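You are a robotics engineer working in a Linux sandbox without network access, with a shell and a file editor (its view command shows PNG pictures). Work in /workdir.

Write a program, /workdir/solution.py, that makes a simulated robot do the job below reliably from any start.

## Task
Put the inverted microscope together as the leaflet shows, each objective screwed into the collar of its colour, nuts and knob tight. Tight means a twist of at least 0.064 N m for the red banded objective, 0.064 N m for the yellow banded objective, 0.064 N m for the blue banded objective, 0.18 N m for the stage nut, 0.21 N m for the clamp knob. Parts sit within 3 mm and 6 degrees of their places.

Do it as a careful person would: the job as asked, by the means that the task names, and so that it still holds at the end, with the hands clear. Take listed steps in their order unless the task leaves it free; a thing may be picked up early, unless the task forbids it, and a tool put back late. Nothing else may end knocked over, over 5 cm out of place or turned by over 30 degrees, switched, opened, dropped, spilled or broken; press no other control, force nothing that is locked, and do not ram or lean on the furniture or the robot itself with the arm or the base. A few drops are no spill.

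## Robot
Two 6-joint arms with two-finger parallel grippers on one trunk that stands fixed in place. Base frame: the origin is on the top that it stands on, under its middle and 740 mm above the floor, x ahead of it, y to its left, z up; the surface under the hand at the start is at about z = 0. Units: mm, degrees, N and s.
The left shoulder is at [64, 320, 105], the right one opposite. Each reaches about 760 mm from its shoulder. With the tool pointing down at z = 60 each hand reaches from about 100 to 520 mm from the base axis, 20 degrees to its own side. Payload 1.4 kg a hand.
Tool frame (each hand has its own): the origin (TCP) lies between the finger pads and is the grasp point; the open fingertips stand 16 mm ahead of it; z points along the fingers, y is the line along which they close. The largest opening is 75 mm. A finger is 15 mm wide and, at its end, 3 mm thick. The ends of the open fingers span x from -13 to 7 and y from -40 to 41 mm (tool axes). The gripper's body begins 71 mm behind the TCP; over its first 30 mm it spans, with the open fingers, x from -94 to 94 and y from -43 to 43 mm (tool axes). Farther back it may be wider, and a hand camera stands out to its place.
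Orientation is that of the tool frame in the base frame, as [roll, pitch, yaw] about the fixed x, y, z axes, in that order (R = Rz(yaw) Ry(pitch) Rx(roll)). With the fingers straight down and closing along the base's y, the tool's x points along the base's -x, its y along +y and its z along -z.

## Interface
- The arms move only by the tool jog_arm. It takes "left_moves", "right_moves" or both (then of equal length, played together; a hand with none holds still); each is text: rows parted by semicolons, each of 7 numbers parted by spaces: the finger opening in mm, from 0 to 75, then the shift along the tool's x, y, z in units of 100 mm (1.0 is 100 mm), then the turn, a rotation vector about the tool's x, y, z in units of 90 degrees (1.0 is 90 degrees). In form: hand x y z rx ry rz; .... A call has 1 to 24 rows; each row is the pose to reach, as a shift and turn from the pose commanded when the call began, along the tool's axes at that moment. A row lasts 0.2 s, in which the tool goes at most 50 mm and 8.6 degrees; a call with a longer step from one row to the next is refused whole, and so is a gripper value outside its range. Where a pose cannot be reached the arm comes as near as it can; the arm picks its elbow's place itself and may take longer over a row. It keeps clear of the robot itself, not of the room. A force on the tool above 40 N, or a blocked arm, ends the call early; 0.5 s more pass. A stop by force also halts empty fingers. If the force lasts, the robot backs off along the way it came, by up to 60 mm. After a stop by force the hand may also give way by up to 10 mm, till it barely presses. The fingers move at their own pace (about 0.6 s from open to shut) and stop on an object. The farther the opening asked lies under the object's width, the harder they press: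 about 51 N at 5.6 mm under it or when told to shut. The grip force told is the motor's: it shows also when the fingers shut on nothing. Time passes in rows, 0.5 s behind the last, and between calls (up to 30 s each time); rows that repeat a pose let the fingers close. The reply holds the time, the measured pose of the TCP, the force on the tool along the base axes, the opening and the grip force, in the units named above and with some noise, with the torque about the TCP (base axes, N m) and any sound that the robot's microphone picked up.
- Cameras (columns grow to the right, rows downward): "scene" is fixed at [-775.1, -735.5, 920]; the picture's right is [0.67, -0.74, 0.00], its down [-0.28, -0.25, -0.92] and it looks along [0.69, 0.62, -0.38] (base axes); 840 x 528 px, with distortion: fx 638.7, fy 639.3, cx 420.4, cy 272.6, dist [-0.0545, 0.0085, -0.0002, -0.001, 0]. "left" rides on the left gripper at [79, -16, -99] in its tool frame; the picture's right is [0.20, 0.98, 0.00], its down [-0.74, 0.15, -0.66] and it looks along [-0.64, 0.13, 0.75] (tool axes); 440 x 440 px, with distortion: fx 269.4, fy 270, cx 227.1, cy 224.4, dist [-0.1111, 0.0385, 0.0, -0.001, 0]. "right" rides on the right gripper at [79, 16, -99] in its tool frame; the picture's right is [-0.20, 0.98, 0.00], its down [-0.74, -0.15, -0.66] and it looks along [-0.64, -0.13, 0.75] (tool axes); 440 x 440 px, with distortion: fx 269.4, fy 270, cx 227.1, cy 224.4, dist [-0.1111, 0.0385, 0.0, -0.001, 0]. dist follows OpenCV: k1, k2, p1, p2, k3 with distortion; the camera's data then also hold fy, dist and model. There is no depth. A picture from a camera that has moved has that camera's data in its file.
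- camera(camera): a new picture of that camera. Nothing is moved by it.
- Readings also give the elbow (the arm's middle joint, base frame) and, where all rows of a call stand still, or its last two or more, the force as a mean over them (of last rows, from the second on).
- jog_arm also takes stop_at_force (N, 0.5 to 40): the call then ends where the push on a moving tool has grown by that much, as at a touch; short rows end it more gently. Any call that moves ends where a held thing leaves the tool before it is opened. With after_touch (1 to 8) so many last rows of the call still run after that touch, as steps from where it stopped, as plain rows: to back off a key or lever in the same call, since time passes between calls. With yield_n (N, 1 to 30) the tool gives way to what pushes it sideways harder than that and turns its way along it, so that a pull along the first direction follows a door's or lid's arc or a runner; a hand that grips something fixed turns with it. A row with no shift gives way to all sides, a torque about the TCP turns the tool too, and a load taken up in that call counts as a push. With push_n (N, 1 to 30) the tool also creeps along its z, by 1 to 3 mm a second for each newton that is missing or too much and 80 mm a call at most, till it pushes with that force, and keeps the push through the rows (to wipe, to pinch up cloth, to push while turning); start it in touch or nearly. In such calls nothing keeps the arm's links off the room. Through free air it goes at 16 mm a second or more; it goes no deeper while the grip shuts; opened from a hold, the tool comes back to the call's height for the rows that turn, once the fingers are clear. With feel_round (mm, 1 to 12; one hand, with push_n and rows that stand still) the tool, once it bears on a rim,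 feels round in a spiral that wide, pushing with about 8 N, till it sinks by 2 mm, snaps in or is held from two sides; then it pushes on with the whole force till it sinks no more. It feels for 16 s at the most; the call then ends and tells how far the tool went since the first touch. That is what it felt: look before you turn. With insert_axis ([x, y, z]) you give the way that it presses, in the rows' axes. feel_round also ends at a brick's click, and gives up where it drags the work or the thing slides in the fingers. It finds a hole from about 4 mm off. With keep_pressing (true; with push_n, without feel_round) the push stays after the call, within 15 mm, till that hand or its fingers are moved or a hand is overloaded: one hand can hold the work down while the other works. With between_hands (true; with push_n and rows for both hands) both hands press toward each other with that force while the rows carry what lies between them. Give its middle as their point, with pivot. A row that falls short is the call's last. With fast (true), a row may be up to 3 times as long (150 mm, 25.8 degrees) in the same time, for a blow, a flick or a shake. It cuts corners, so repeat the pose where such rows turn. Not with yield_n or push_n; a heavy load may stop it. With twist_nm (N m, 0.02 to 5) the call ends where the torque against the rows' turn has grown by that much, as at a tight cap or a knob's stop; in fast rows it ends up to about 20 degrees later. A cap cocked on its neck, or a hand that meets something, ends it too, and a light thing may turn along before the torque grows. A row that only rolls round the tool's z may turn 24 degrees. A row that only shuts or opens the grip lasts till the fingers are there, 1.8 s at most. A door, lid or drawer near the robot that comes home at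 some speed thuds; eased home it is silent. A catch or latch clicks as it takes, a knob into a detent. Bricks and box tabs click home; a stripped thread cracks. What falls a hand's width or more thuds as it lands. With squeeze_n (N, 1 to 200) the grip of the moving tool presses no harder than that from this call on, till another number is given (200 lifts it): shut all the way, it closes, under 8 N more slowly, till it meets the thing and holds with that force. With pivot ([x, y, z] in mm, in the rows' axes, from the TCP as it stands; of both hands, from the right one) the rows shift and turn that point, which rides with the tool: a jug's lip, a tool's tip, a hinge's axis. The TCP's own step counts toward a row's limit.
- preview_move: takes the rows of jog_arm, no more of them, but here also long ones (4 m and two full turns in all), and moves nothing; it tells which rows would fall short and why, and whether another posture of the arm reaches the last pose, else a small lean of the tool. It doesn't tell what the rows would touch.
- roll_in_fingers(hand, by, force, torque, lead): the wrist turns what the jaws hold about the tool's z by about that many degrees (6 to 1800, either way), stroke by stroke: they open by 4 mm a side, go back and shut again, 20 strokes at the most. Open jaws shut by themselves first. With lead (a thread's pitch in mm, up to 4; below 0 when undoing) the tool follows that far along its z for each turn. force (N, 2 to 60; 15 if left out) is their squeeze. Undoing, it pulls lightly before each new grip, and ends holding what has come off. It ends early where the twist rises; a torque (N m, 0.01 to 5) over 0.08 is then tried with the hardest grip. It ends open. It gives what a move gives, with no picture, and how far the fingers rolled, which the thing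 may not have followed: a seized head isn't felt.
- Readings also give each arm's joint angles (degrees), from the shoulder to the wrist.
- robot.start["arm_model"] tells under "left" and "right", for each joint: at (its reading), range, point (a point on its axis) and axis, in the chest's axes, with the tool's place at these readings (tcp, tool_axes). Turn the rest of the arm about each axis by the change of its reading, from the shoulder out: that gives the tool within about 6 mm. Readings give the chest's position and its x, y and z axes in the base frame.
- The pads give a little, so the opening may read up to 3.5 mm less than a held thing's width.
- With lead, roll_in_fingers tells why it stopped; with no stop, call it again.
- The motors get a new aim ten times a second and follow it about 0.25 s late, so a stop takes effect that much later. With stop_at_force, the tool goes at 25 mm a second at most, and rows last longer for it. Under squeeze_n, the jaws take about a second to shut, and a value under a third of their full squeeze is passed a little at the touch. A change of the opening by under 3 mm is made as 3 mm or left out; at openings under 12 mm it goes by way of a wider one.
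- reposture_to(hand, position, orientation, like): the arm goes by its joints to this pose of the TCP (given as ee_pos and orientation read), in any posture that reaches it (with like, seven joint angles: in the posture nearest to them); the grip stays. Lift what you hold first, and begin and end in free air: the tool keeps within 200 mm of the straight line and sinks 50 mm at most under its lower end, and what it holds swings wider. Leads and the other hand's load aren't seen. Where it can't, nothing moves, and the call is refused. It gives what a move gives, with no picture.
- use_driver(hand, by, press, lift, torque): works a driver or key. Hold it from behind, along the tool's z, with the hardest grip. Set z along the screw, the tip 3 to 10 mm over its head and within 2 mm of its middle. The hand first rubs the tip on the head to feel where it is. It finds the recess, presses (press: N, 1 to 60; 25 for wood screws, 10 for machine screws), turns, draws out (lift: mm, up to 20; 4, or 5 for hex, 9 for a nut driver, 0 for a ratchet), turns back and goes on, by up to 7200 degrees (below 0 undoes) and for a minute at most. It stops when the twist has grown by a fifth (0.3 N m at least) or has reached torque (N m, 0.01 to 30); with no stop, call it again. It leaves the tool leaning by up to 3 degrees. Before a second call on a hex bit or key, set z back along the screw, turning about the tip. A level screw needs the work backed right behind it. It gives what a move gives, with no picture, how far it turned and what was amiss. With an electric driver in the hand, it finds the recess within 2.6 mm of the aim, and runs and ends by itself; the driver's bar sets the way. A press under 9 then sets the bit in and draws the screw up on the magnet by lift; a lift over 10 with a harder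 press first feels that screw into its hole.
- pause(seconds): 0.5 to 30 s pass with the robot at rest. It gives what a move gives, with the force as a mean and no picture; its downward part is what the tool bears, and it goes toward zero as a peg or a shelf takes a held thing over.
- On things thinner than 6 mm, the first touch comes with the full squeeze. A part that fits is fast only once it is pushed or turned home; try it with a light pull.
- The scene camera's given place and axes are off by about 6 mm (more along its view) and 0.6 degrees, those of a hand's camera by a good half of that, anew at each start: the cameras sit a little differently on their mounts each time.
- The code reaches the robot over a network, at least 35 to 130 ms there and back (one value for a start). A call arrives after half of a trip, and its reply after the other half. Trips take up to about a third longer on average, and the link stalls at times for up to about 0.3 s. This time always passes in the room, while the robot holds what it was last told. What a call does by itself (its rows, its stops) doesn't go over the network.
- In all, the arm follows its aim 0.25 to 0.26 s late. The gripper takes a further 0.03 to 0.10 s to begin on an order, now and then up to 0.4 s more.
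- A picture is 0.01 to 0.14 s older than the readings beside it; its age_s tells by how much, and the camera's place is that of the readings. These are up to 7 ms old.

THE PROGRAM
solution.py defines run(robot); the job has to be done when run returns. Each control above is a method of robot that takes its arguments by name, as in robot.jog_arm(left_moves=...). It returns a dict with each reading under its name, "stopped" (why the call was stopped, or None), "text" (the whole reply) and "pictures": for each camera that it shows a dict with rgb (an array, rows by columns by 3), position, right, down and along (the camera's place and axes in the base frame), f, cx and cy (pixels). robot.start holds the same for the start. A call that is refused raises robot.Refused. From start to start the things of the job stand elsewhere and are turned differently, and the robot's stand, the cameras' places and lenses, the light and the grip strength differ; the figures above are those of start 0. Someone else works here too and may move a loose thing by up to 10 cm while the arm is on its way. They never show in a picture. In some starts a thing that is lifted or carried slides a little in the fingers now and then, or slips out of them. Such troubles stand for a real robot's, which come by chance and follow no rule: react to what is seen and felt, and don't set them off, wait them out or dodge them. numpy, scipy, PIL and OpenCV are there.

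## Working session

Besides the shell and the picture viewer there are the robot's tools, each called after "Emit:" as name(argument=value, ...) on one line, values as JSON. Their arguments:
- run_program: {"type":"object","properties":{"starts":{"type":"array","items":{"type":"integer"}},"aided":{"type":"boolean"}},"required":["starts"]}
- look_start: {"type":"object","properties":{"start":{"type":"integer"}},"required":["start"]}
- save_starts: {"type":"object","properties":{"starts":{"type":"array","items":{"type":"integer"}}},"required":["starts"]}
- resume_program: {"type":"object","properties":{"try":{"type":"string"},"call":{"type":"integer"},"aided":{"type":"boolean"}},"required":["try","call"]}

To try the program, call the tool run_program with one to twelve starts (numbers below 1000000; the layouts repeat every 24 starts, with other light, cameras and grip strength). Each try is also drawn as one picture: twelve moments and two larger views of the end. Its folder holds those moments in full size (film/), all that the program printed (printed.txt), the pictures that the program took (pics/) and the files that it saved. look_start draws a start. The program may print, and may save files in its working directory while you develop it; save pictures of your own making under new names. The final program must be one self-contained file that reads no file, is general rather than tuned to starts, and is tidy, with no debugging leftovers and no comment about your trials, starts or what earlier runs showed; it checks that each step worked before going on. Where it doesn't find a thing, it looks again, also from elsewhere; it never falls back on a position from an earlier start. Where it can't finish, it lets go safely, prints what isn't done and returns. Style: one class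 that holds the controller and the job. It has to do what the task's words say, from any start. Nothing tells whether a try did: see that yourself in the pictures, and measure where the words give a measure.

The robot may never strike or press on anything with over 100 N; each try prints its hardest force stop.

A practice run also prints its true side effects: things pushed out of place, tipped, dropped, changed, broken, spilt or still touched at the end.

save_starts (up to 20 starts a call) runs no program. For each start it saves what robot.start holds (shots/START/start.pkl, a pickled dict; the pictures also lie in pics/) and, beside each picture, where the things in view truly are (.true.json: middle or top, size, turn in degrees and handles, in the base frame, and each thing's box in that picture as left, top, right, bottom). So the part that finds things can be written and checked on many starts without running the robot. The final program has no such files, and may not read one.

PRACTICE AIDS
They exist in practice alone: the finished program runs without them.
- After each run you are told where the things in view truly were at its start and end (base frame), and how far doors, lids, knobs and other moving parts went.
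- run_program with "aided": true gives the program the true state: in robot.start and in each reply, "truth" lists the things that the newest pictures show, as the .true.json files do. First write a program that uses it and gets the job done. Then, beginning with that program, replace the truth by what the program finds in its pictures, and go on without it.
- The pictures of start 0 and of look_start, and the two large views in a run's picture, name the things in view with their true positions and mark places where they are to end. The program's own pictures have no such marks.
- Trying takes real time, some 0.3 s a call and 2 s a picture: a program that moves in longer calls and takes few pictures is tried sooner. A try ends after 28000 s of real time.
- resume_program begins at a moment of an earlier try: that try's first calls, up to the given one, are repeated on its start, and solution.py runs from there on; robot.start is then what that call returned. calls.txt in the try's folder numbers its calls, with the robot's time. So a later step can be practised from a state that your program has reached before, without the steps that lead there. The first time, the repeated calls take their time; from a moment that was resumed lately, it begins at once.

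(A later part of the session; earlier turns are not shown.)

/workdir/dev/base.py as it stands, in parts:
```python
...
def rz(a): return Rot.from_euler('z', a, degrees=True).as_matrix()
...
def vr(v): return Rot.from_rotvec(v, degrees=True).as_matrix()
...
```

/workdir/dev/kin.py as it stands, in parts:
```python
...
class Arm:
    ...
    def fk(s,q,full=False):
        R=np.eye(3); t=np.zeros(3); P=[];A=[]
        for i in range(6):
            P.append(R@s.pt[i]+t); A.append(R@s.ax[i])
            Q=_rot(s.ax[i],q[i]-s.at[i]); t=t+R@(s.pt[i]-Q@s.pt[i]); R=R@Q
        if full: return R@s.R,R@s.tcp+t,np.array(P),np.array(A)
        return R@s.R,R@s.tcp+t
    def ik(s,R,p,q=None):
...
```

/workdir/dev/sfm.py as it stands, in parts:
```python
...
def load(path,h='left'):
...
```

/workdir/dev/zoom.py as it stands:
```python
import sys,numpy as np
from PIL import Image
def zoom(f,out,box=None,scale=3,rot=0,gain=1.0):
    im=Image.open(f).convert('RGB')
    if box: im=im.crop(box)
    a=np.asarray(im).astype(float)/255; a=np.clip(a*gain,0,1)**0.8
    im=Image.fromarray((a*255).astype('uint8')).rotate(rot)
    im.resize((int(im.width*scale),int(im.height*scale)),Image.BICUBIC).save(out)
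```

View /workdir/v/a.png

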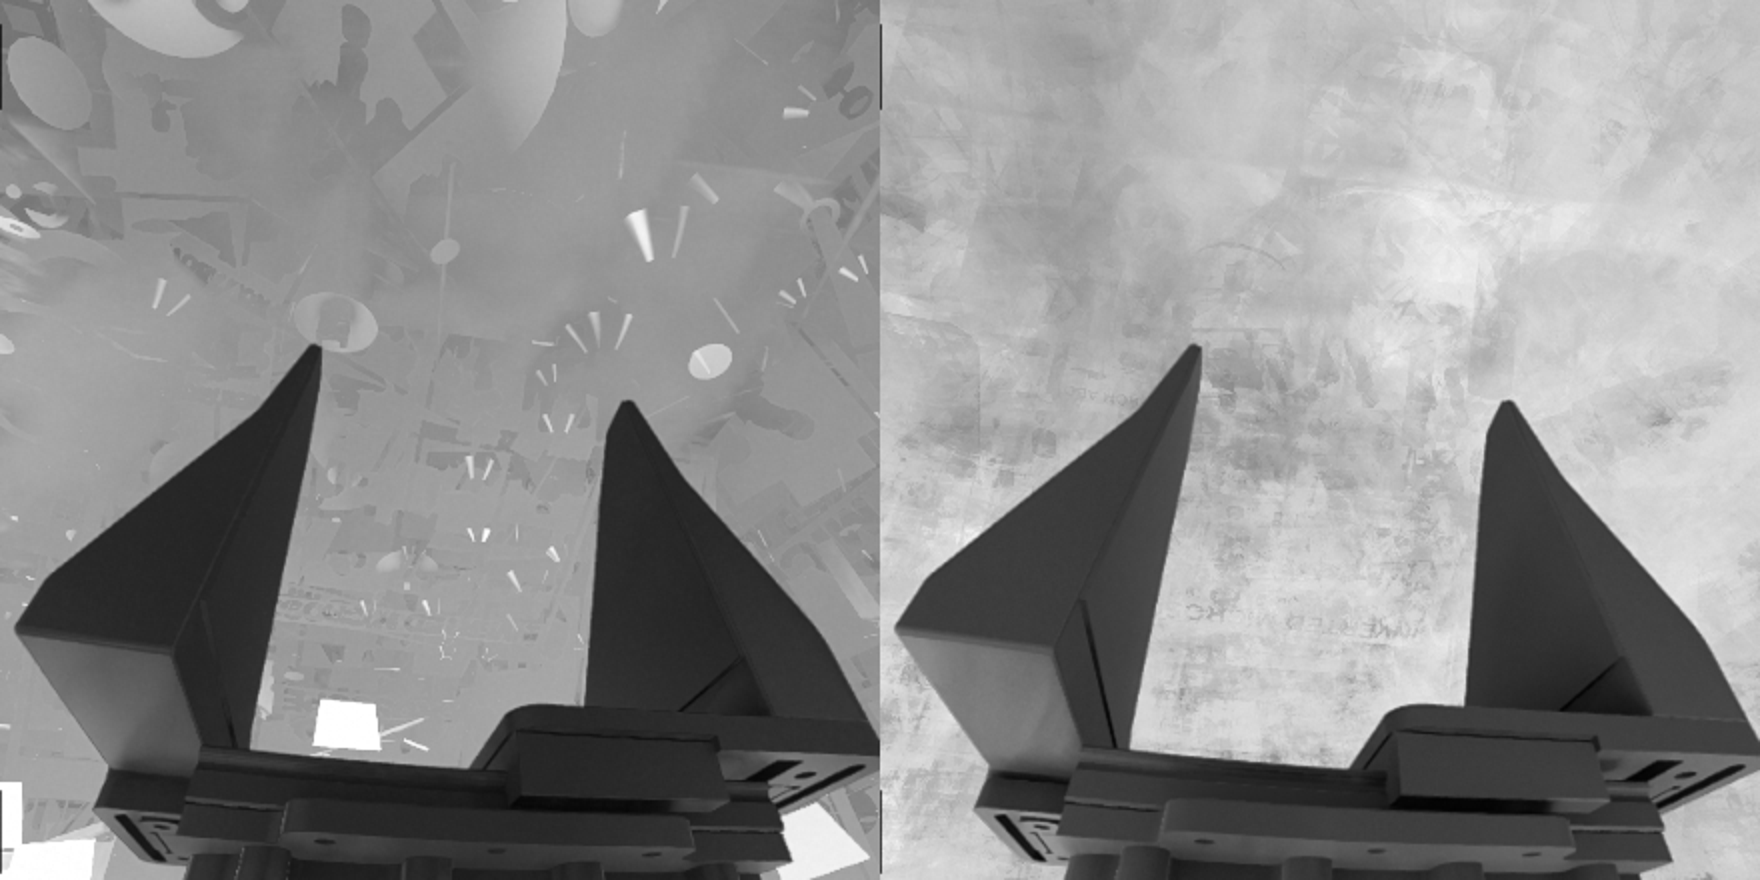

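```bash
cd /workdir; cat > dev/sfm2.py <<'E'
import sys; sys.path.insert(0,'/workdir/dev')
from sfm import *
def tracks(V,h='left'):
    st=np.array([v['rgb'].mean(2) for v in V]); med=np.percentile(st,80,axis=0)
    mask=(cv2.erode((med>70).astype('uint8'),np.ones((9,9)))*255); mask[365:]=0
    sift=cv2.SIFT_create(3000,contrastThreshold=.012); F=[]
    for v in V:
        g=cv2.cvtColor(v['rgb'],cv2.COLOR_RGB2GRAY)
        k,d=sift.detectAndCompute(g,mask); d=np.sqrt(d/d.sum(1,keepdims=True))
        uv=np.array([x.pt for x in k])-0.25
        F.append((uv,cv2.undistortPoints(uv[:,None],v['K'],v['dist'])[:,0],d))
    par={}
    def find(a):
        while par.setdefault(a,a)!=a: a=par[a]
        return a
    bf=cv2.BFMatcher()
    for i in range(len(V)):
        for j in range(i):
            m=[a for a,b in bf.knnMatch(F[i][2],F[j][2],k=2) if a.distance<.72*b.distance]
            if len(m)<12: continue
            a=np.array([x.queryIdx for x in m]); b=np.array([x.trainIdx for x in m])
            ra=np.c_[F[i][1][a],np.ones(len(a))]@V[i]['Rc'].T; rb=np.c_[F[j][1][b],np.ones(len(a))]@V[j]['Rc'].T
            t=V[i]['pc']-V[j]['pc']; n=np.cross(ra,t); n/=np.linalg.norm(n,axis=1)[:,None]
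            ok=np.abs((n*rb).sum(1))<.12
            if ok.sum()<12: continue
            a,b=a[ok],b[ok]
            E,inl=cv2.findEssentialMat(F[i][1][a],F[j][1][b],np.eye(3),cv2.RANSAC,.999,.8/270)
            if inl is None or inl.sum()<12: continue
            for x,y in zip(a[inl[:,0]>0],b[inl[:,0]>0]): par[find((i,x))]=find((j,y))
    T={}
    for a in list(par): T.setdefault(find(a),[]).append(a)
    T=[t for t in T.values() if len(t)>=3 and len({i for i,_ in t})==len(t)]
    obs=np.array([(k,i,*F[i][1][x]) for k,t in enumerate(T) for i,x in t])
    return obs
def tri(obs,R,p):
    k=obs[:,0].astype(int); i=obs[:,1].astype(int); n=k.max()+1
    d=np.einsum('nij,nj->ni',R[i],np.c_[obs[:,2:4],np.ones(len(k))]); d/=np.linalg.norm(d,axis=1)[:,None]
    M=np.eye(3)-d[:,:,None]*d[:,None,:]; w=np.ones(len(k))
    for _ in range(2):
        A=np.zeros((n,3,3)); b=np.zeros((n,3)); np.add.at(A,k,M*w[:,None,None]); np.add.at(b,k,np.einsum('nij,nj->ni',M,p[i])*w[:,None])
        X=np.linalg.solve(A+1e-12*np.eye(3),b[...,None])[...,0]; w=(300/np.maximum(50,np.linalg.norm(X[k]-p[i],axis=1)))**2
    c=np.einsum('nji,nj->ni',R[i],X[k]-p[i])
    return X,(c[:,:2]/c[:,2:]-obs[:,2:4])*270
if __name__=='__main__':
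    l,V=load('runs/004_start0/log.pkl'); l2,V2=load('runs/003_start0/log.pkl'); V=V[:-1]+V2[1:]
    A=Arm(l[0][2]['arm_model']['left'])
    Mr=Rot.from_matrix([v['Rt'].T@v['Rc'] for v in V]).mean().as_matrix(); Mp=np.mean([v['Rt'].T@(v['pc']-v['pt']) for v in V],0)
    for v in V:
        R=v['Rc']@Mr.T; u,_,w=np.linalg.svd(R); R=u@w; v['q']=A.ik(R,v['pc']-R@Mp,v['q'])[0]
    obs=tracks(V); print(len(obs),obs[:,0].max(),np.bincount(obs[:,1].astype(int)))
    pickle.dump((V,obs,Mr,Mp,A),open('dev/sfm.pkl','wb'))
E
time python3 dev/sfm2.py; cat > dev/sfm3.py <<'E'
from sfm2 import *
np.set_printoptions(precision=2)
V,obs,Mr,Mp,A=pickle.load(open('dev/sfm.pkl','rb'))
def grav(q):
    R,p,P,Ax=A.fk(q,True)
    m=[(1.2,(P[1]+P[2])/2,1),(1.0,(P[2]+P[3])/2,2),(.45,P[3],2),(.4,P[4],3),(.35,P[5],4),(.5,P[5]+R[:,2]*45,5)]
    return np.array([sum(Ax[j]@np.cross((c-P[j])/1000,[0,0,-9.81*k]) for k,c,l in m if l>=j) for j in range(6)])
G=np.array([grav(v['q']) for v in V]); Q=np.array([v['q'] for v in V])
def cams(x,free=None):
    dq=x[:6]+G*x[6:12]+np.tanh(G/.05)*x[18:24]
    if free is not None: dq=dq+free
    T=[A.fk(q) for q in Q+dq]
    return np.array([R@vr(x[12:15])@Mr for R,p in T]),np.array([p+R@(Mp+x[15:18]) for R,p in T])
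def fit(x,sig,obs):
    f=lambda x: np.r_[tri(obs,*cams(x))[1].ravel(),x/sig*.5]
    r=least_squares(f,x,loss='soft_l1',f_scale=.5,x_scale=sig,max_nfev=25); return r.x
def clean(x,obs,th):
    e=np.linalg.norm(tri(obs,*cams(x))[1],axis=1); bad=np.unique(obs[e>th,0]); o=obs[~np.isin(obs[:,0],bad)].copy(); o[:,0]=np.unique(o[:,0],return_inverse=True)[1]; return o
if __name__=='__main__':
  for name,sig in [('offs',np.r_[[3]*6,[1e-6]*6,[.5]*3,[3]*3,[1e-6]*6]),('sag',np.r_[[3]*6,[2]*6,[.5]*3,[3]*3,[1e-6]*6]),('all',np.r_[[3]*6,[2]*6,[.5]*3,[3]*3,[1]*6])]:
    x=fit(np.zeros(24),sig,clean(np.zeros(24),obs,25)); o=clean(x,obs,4); x=fit(x,sig,o)
    e=np.linalg.norm(tri(o,*cams(x))[1],axis=1); print(name,len(o),np.median(e),np.sqrt((e**2).mean())); print(x.reshape(4,6))
    print(np.array([np.median(e[o[:,1]==i]) if (o[:,1]==i).any() else -1 for i in range(len(V))]))
  pickle.dump((x,o),open('dev/sfm3.pkl','wb'))
E
time python3 dev/sfm3.py
```

```text
7009 1394.0 [  2   2   3   6   7   0  11   2   1  21   6   6  24  46  60 109  90  99  88  82  76  69  75  24 143  88  85  42 168 185 458 478 464 281 367 176 379   8 376
 470 293 464 376 293 294 212]
offs 6439 0.7926986011115638 1.0782315832556018
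[[-2.03  0.22 -0.17 -0.95  1.29  1.64]
 [ 0.    0.   -0.   -0.   -0.   -0.  ]
 [-0.08 -0.36 -0.2  -2.93 -4.72  4.76]
 [ 0.    0.   -0.    0.   -0.    0.  ]]
[ 0.41  0.5   0.29  0.5   0.91 -1.    0.72  1.47  0.62  3.19  0.7   1.    0.79  0.48  0.67  0.79  1.29  1.04  0.66  1.25  1.31  0.86  0.59  0.66  1.07  1.01
  0.94  0.72  1.23  0.74  0.5   0.53  0.79  0.74  0.45  0.92  0.64  1.99  0.78  0.75  0.64  1.21  0.93  0.66  0.82  0.69]
sag 4984 0.7057476086267739 0.9583208301120729
[[-0.13 -1.41  3.42 -1.99  1.26  1.72]
 [-0.    0.07 -0.3  -0.18 -0.94  0.7 ]
 [-0.04 -0.23 -0.06 -3.55 -3.9  -2.11]
 [ 0.    0.   -0.   -0.    0.    0.  ]]
[ 0.28  0.44  0.15  0.67  0.96 -1.    1.13  1.43  0.53  1.13  0.36  0.97  0.49  0.43  0.92  0.73  0.98  0.91  0.91  0.75  1.05  0.4   0.51 -1.    1.08  0.87
  0.76  0.57  1.46  1.3   0.36  0.35  0.5   0.67  0.53  0.58  0.71  1.71  0.55  0.77  0.6   1.08  0.88  0.55  0.81  0.63]
all 3907 0.5330225733688879 0.8071594073186202
[[-0.26 -0.83  0.63 -1.37  1.43  2.11]
 [-0.    0.02  0.02 -0.04 -1.44  0.72]
 [ 0.19 -0.32  0.22 -2.88 -1.85  0.09]
 [-0.    0.36  0.07 -0.15  0.06  0.27]]
[ 0.41  0.53  0.34  0.64  1.13 -1.    1.43  1.21  0.52  0.63  0.8   0.43  0.56  0.74  0.63  0.79  1.24  1.13  0.58  0.71  0.8   0.51  0.99  0.33  0.85  0.8
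  0.58  0.46  0.93  0.88  0.22  0.22  0.3   0.67  0.33  0.49  0.48  1.13  0.51  0.76  0.38  0.91  0.59  0.35  0.69  0.4 ]/workdir/dev/sfm2.py:23: RuntimeWarning: invalid value encountered in divide
  t=V[i]['pc']-V[j]['pc']; n=np.cross(ra,t); n/=np.linalg.norm(n,axis=1)[:,None]

real	0m7.634s
user	0m10.988s
sys	0m0.676s

real	0m14.304s
user	0m20.804s
sys	0m0.104s
```

```bash
cd /workdir; cat > dev/pick.py <<'E'
from sfm3 import *
import glob
x,o=pickle.load(open('dev/sfm3.pkl','rb')); R,p=cams(x)
F=[f.split('/')[-1][:3] for f in sorted(glob.glob('runs/004_start0/pics/*left.png'))]
def T(L):
    ob=[]
    for n,mx,my in L:
        i=F.index(n); uv=np.array([[[439.5-(mx%396)/.9,439.5-(my%396)/.9]]])
        ob.append([0,i,*cv2.undistortPoints(uv,V[i]['K'],V[i]['dist'])[0,0]])
    X,e=tri(np.array(ob),R,p); return X[0],np.abs(e).max()
P=dict(
postNL=[('039',96,698),('065',1319,1426),('036',1438,341),('034',1110,267),('053',868,1026)],
spindle=[('039',241,663),('041',538,646),('051',573,1050),('065',1433,1440),('036',1531,284),('032',608,139)],
studFL=[('039',141,543),('041',447,540),('036',1430,163),('032',540,133)],
studNR=[('039',346,708),('041',562,676),('051',464,1038),('065',1519,1424)],
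postFR=[('041',583,557),('051',661,1070),('032',566,85)],
tubeN=[('036',1322,270),('034',1017,338),('053',943,960)],
tubeF=[('036',1336,195),('034',925,272),('053',1019,976),('032',557,207)],
sockFL=[('039',305,612),('041',605,598),('051',601,1108)],
sockNL=[('039',337,668),('041',612,650),('051',519,1102)],
)
X={k:T(v) for k,v in P.items()}
a=X['postNL'][0]; u=(X['studNR'][0]-a)+(X['postFR'][0]-X['studFL'][0]); yaw=np.degrees(np.arctan2(u[1],u[0])); print(yaw)
c=np.mean([X[k][0] for k in ('postNL','studFL','studNR','postFR')],0); c[2]=0; print(c)
for k,(v,e) in X.items(): print(k,v,rz(-yaw)@(v-c),round(e,1))
E
python3 dev/pick.py; python3 -c "
import sys; sys.path.insert(0,'dev')
from zoom import *
zoom('runs/004_start0/pics/065_left.png','v/a.png',(0,20,440,260),3.6,180,1.3)
zoom('runs/004_start0/pics/036_left.png','v/b.png',(0,0,340,280),4,180,1.3)
"
```

```text
-82.08999805572167
[334.25 286.01   0.  ]
postNL [263.27 343.67 112.07] [-66.87 -62.36 112.07] 4.1
spindle [337.32 257.76  52.4 ] [28.41 -0.85 52.4 ] 1.8
studFL [386.63 362.15 131.04] [-68.2   62.36 131.04] 5.4
studNR [283.14 209.64 130.36] [ 68.61 -61.13 130.36] 3.1
postFR [403.94 228.59 111.78] [ 66.47  61.13 111.78] 2.2
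tubeN [282.47 418.06 121.82] [-137.92  -33.11  121.82] 3.3
tubeF [345.67 429.17 120.95] [-140.22   31.02  120.95] 4.7
sockFL [374.06 204.58  92.21] [86.14 28.23 92.21] 10.2
sockNL [322.57 190.38  98.53] [ 93.12 -24.73  98.53] 8.0
```

View /workdir/v/a.png

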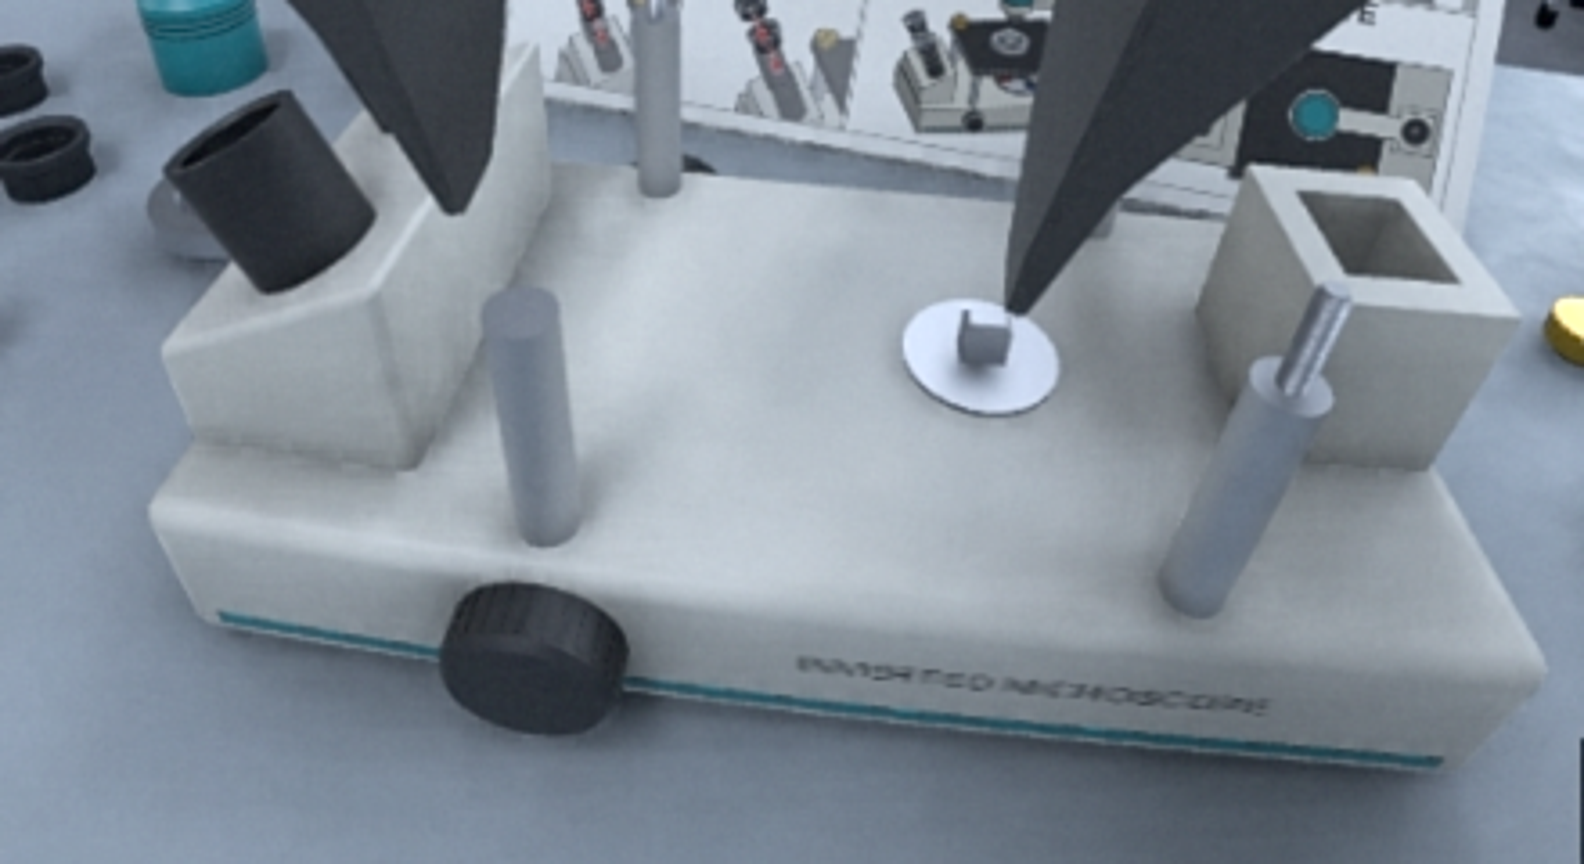

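View /workdir/v/b.png

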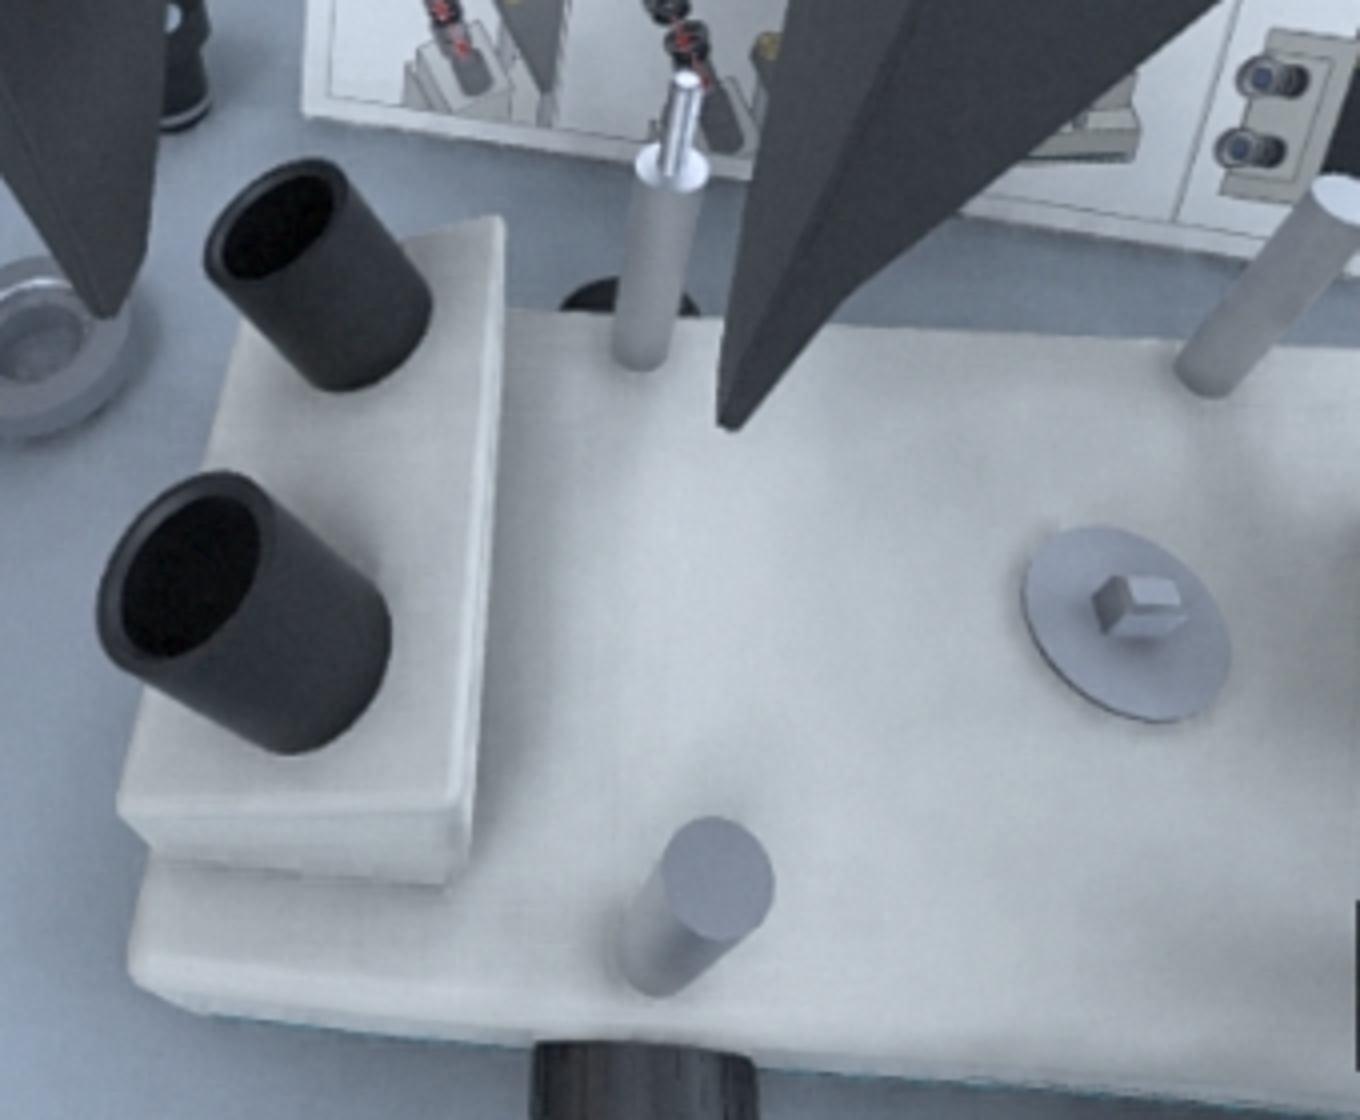

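```bash
cd /workdir; cat > dev/geo.py <<'E'
import numpy as np, cv2
from scipy.spatial.transform import Rotation as Rot
from scipy.ndimage import map_coordinates
X,Y,Z=np.eye(3)
def frame(p=(0,0,0),R=None):
    T=np.eye(4); T[:3,3]=p
    if R is not None: T[:3,:3]=R
    return T
def turn(axis,deg): return cv2.Rodrigues(np.asarray(axis,float)*np.radians(deg))[0]
def apply(T,P): return np.asarray(P,float)@T[:3,:3].T+T[:3,3]
def inv(T): return frame(-T[:3,:3].T@T[:3,3],T[:3,:3].T)
def unit(v): return v/np.maximum(np.linalg.norm(v,axis=-1,keepdims=True),1e-9)
def twist(x): return frame(x[:3],cv2.Rodrigues(np.radians(np.asarray(x[3:6],float)))[0])
def untwist(T): return np.r_[T[:3,3],Rot.from_matrix(T[:3,:3]).as_rotvec(degrees=True)]
class Shape:
    def __init__(s):
        s.cones=[]; s.quads=[]; s.arcs=[]; s.lines=[]; s.sides=[]
    def lathe(s,prof,at=(0,0,0),R=np.eye(3),solid=True):
        """prof: (r, z, flags); flags: e = the circle is an edge, s = the face up to the next point has outlines"""
        at=np.array(at,float)
        for i,(r,z,f) in enumerate(prof):
            if 'e' in f: s.arcs.append(np.r_[at+R[:,2]*z,R[:,0]*r,R[:,1]*r])
            if i+1<len(prof):
                c=np.r_[at,R[:,2],r,z,prof[i+1][:2]]
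                if solid: s.cones.append(c)
                if 's' in f: s.sides.append(c)
        return s
    def prism(s,lo,hi,edges='btv',caps=True):
        lo,hi=np.array(lo,float),np.array(hi,float)
        for i in range(4):
            j=(i+1)%4; s.quads.append([lo[i],lo[j],hi[j],hi[i]])
            for k,a,b in (('b',lo[i],lo[j]),('t',hi[i],hi[j]),('v',lo[i],hi[i])):
                if k in edges: s.lines.append(np.r_[a,b])
        if caps: s.quads+=[lo,hi]
        return s
    def line(s,a,b): s.lines.append(np.r_[a,b].astype(float)); return s
    def done(s):
        s.cones=np.array(s.cones).reshape(-1,10); s.sides=np.array(s.sides).reshape(-1,10); s.quads=np.array(s.quads,float).reshape(-1,4,3)
        s.arcs=np.array(s.arcs).reshape(-1,9); s.lines=np.array(s.lines).reshape(-1,6); return s
    def curves(s,eye):
        c=s.sides; o,a=c[:,:3],c[:,3:6]; r0,z0,r1,z1=c[:,6:].T
        e=eye-o; h=(e*a).sum(1); rad=e-a*h[:,None]; d=np.linalg.norm(rad,axis=1); u=unit(rad); w=np.cross(a,u)
        co=np.clip((r0+(r1-r0)*(h-z0)/(z1-z0))/np.maximum(d,1e-6),-1,1); si=np.sqrt(1-co**2); L=[s.lines]
        for sg in (1,-1):
            n=u*co[:,None]+sg*w*si[:,None]
            L.append(np.c_[o+a*z0[:,None]+n*r0[:,None],o+a*z1[:,None]+n*r1[:,None]])
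        L=np.vstack(L)
        ok=np.r_[np.ones(len(s.arcs)+len(s.lines),bool),si>.05,si>.05]
        return np.vstack([s.arcs,np.c_[L[:,:3],L[:,3:]-L[:,:3],0*L[:,:3]]]),ok
    def layout(s,eye,f,px=4):
        C,ok=s.curves(eye); na=len(s.arcs); size=np.linalg.norm(C[:,3:6],axis=1); size[:na]*=2*np.pi
        n=np.clip((size*f/np.linalg.norm(C[:,:3]-eye,axis=1)/px).astype(int),1,60)*ok
        k=np.repeat(np.arange(len(C)),n); t=(np.arange(len(k))-np.repeat(np.cumsum(n)-n,n)+.5)/n[k]
        return k,t
    def points(s,eye,k,t):
        C=s.curves(eye)[0][k]; arc=(k<len(s.arcs))[:,None]; t=t[:,None]; co,si=np.cos(2*np.pi*t),np.sin(2*np.pi*t)
        return C[:,:3]+np.where(arc,C[:,3:6]*co+C[:,6:]*si,C[:,3:6]*t), unit(np.where(arc,C[:,6:]*co-C[:,3:6]*si,C[:,3:6]))
    def depth(s,eye,D):
        """distance along the unit rays D to the nearest face"""
        best=np.full(len(D),np.inf)
        with np.errstate(all='ignore'):
            if len(s.cones):
                c=s.cones; a=c[:,3:6]; e=eye-c[:,:3]; r0,z0,r1,z1=c[:,6:].T
                eh=(e*a).sum(1); dh=D@a.T; ed=D@e.T-dh*eh; ee=(e*e).sum(1)-eh**2; dd=1-dh**2
                flat=np.abs(z1-z0)<1e-6; k=(r1-r0)/np.where(flat,1,z1-z0); re=r0+k*(eh-z0)
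                A=dd-(k*dh)**2; B=ed-re*k*dh; root=np.sqrt(B*B-A*(ee-re**2)-.05*np.abs(A))
                for t in ((-B-root)/A,(-B+root)/A):
                    h=eh+t*dh; best=np.minimum(best,np.where(~flat&((h-z0)*(h-z1)<=0)&(t>0),t,np.inf).min(1))
                t=(z0-eh)/dh; r=np.sqrt(ee+2*t*ed+t*t*dd)
                best=np.minimum(best,np.where(flat&((r-r0)*(r-r1)<=0)&(t>0),t,np.inf).min(1))
            if len(s.quads):
                q=s.quads-eye; n=np.cross(q[:,2]-q[:,0],q[:,3]-q[:,1]); t=(q[:,0]*n).sum(1)/(D@n.T)
                side=(D@np.cross(q,np.roll(q,-1,1)).reshape(-1,3).T).reshape(len(D),-1,4)
                best=np.minimum(best,np.where(((side>=0).all(2)|(side<=0).all(2))&(t>0),t,np.inf).min(1))
        return best
def rect(x0,x1,y,z,z1=None): 
    z1=z if z1 is None else z1
    return [(x0,-y,z),(x1,-y,z1),(x1,y,z1),(x0,y,z)]
class View:
    def __init__(s,rgb,K,dist):
        s.rgb=rgb; s.K=K; s.dist=dist; s.img=cv2.GaussianBlur(rgb.astype(np.float32),(0,0),.6); s.free=np.ones(rgb.shape[:2],bool)
    def project(s,P):
        z=np.maximum(P[...,2],1.); x=P[...,0]/z; y=P[...,1]/z; r=np.minimum(x*x+y*y,2.5); k1,k2,p1,p2,_=s.dist; g=1+k1*r+k2*r*r
        return np.stack([(x*g+2*p1*x*y+p2*(r+2*x*x))*s.K[0,0]+s.K[0,2],(y*g+p1*(r+2*y*y)+2*p2*x*y)*s.K[1,1]+s.K[1,2]],-1)
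    def rays(s,uv):
        x=cv2.undistortPoints(np.asarray(uv,float).reshape(-1,1,2),s.K,s.dist)[:,0]; return unit(np.c_[x,np.ones(len(x))])
    def inside(s,uv):
        h,w=s.free.shape; ok=(uv[...,0]>3)&(uv[...,0]<w-4)&(uv[...,1]>2)&(uv[...,1]<h-3)
        i=np.clip(np.round(uv).astype(int),0,[w-1,h-1]); return ok&s.free[i[...,1],i[...,0]]
    def sample(s,uv):
        m=uv.astype(np.float32); return cv2.remap(s.img,m[...,0],m[...,1],cv2.INTER_CUBIC,borderMode=cv2.BORDER_REPLICATE)
    def visible(s,shape,T,others=(),px=4):
        """T: shape in camera"""
        eye=inv(T)[:3,3]; k,t=shape.layout(eye,s.K[0,0],px); P,Tn=shape.points(eye,k,t)
        C=apply(T,P); uv=s.project(C); ok=s.inside(uv)&(C[:,2]>20)
        k,t,P,Tn,C,uv=k[ok],t[ok],P[ok],Tn[ok],C[ok],uv[ok]
        d=np.linalg.norm(C,axis=1); ok=np.ones(len(k),bool)
        if len(k):
          for sh,U in ((shape,T),*others): ok&=sh.depth(inv(U)[:3,3],unit(C)@U[:3,:3])>d-.8
        tan=s.project(apply(T,P+Tn*.1))-uv; ok&=np.linalg.norm(tan,axis=1)>.025*s.K[0,0]/np.maximum(d,1); n=unit(tan)[:,::-1]*[1,-1]
        return k[ok],t[ok],P[ok],uv[ok],n[ok]
    def edges(s,uv,n,reach,floor=2.):
        """offset along n of the most likely edge, and its strength"""
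        st=np.arange(-reach-1,reach+1.01,.5); tan=n[:,::-1]*[1,-1]
        base=uv[:,None]+n[:,None]*st[None,:,None]
        prof=sum(s.sample(base+tan[:,None]*a) for a in (-1.2,0,1.2))/3
        g=np.linalg.norm(prof[:,2:]-prof[:,:-2],axis=2)/np.sqrt(3); st=st[1:-1]; g=g*s.inside(base[:,1:-1])
        peak=(g[:,1:-1]>=g[:,:-2])&(g[:,1:-1]>g[:,2:])&(g[:,1:-1]>floor)&(g[:,:-2]>0)&(g[:,2:]>0)
        sc=peak*np.sqrt(g[:,1:-1])*np.exp(-.5*(st[1:-1]/(.6*reach))**2); j=sc.argmax(1)+1; i=np.arange(len(j))
        a,b,c=g[i,j-1],g[i,j],g[i,j+1]
        return st[j]+.25*(a-c)/np.minimum(a-2*b+c,-1e-6),np.where(sc.max(1)>0,b,0)
def draw(view,items,scale=3,gain=1.3,box=None):
    im=cv2.resize((np.clip(view.rgb/255*gain,0,1)**.8*255).astype('uint8'),None,fx=scale,fy=scale,interpolation=cv2.INTER_CUBIC)
    for i,(sh,T) in enumerate(items):
        k,t,P,uv,n=view.visible(sh,T,items[:i]+items[i+1:],px=2)
        for u in (uv+.5)*scale-.5: cv2.circle(im,(int(u[0]*16),int(u[1]*16)),14,(255,0,0),-1,cv2.LINE_AA,4)
    if box: im=im[int(box[1]*scale):int(box[3]*scale),int(box[0]*scale):int(box[2]*scale)]
    return im[::-1,::-1]
def save(name,ims,cols=2):
    h=max(i.shape[0] for i in ims); w=max(i.shape[1] for i in ims); M=np.zeros((h*((len(ims)+cols-1)//cols),w*cols,3),'uint8')
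    for k,i in enumerate(ims): M[h*(k//cols):h*(k//cols)+i.shape[0],w*(k%cols):w*(k%cols)+i.shape[1]]=i
    cv2.imwrite(name,M[:,:,::-1])
E
cat > dev/stand0.py <<'E'
from sfm3 import *
from geo import *
D0=dict(px=67.,py=62.,pr=7.,ph=112.,sr=3.,sh=132.,top=50.,bx0=-148.,bx1=143.,by=75.,dx=28.,dr=18.,dh=52.,kx=6.,ky=4.,kh=62.,
 s0=92.,s1=138.,sy=26.,st=96.,i0=102.,i1=128.,iy=16.,tx=-139.,ty=32.,tz=121.5,ta=30.,tr=15.,ti=12.,tl=33.,nx=-62.,nz=25.,nr=19.,ny=89.,
 h0=-145.,h1=-93.,hy=58.,hz0=78.,hz1=108.,lz=7.,lw=1.5)
def stand(d):
    g=type('d',(),d); s=Shape()
    s.prism(rect(g.bx0,g.bx1,g.by,0),rect(g.bx0,g.bx1,g.by,g.top),'t')
    for a in (1,-1):
        for b in (1,-1):
            prof=[(g.pr,g.top,'es'),(g.pr,g.ph,'e')]+([(g.sr,g.ph,'s'),(g.sr,g.sh-.7,''),(0,g.sh,'')] if a!=b else [(0,g.ph,'')])
            s.lathe(prof,(a*g.px,b*g.py,0))
        s.lathe([(g.tr,-g.tl,'es'),(g.tr,0,'e'),(g.ti,0,'e'),(g.ti,-25,''),(0,-25,'')],(g.tx,a*g.ty,g.tz),turn(Y,-g.ta))
        s.lathe([(g.nr,g.by,'es'),(g.nr,g.ny,'e'),(0,g.ny,'')],(g.nx,0,g.nz),turn(X,-90*a))
    s.lathe([(g.dr,g.top,''),(g.dr,g.dh,'e'),(0,g.dh,'')],(g.dx,0,0))
    s.prism(rect(g.dx-g.kx,g.dx+g.kx,g.ky,g.dh),rect(g.dx-g.kx,g.dx+g.kx,g.ky,g.kh))
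    o,i=rect(g.s0,g.s1,g.sy,g.st),rect(g.i0,g.i1,g.iy,g.st)
    s.prism(rect(g.s0,g.s1,g.sy,g.top),o,'btv',False).prism(o,i,'t',False).prism(rect(g.i0,g.i1,g.iy,g.top),i,'',False)
    s.prism(rect(g.h0,g.h1,g.hy,g.top),rect(g.h0,g.h1,g.hy,g.hz0,g.hz1),'')
    return s.done()
if __name__=='__main__':
    x,o=pickle.load(open('dev/sfm3.pkl','rb')); R,p=cams(x)
    S=frame((334.25,286,0),turn(Z,-82.09)); sh=stand(D0)
    save('v/a.png',[draw(View(V[i]['rgb'],V[i]['K'],V[i]['dist']),[(sh,inv(frame(p[i],R[i]))@S)],1.8,box=(0,0,440,360)) for i in (16,18,22,28)])
E
python3 dev/stand0.py
```

```text
(no output)
```

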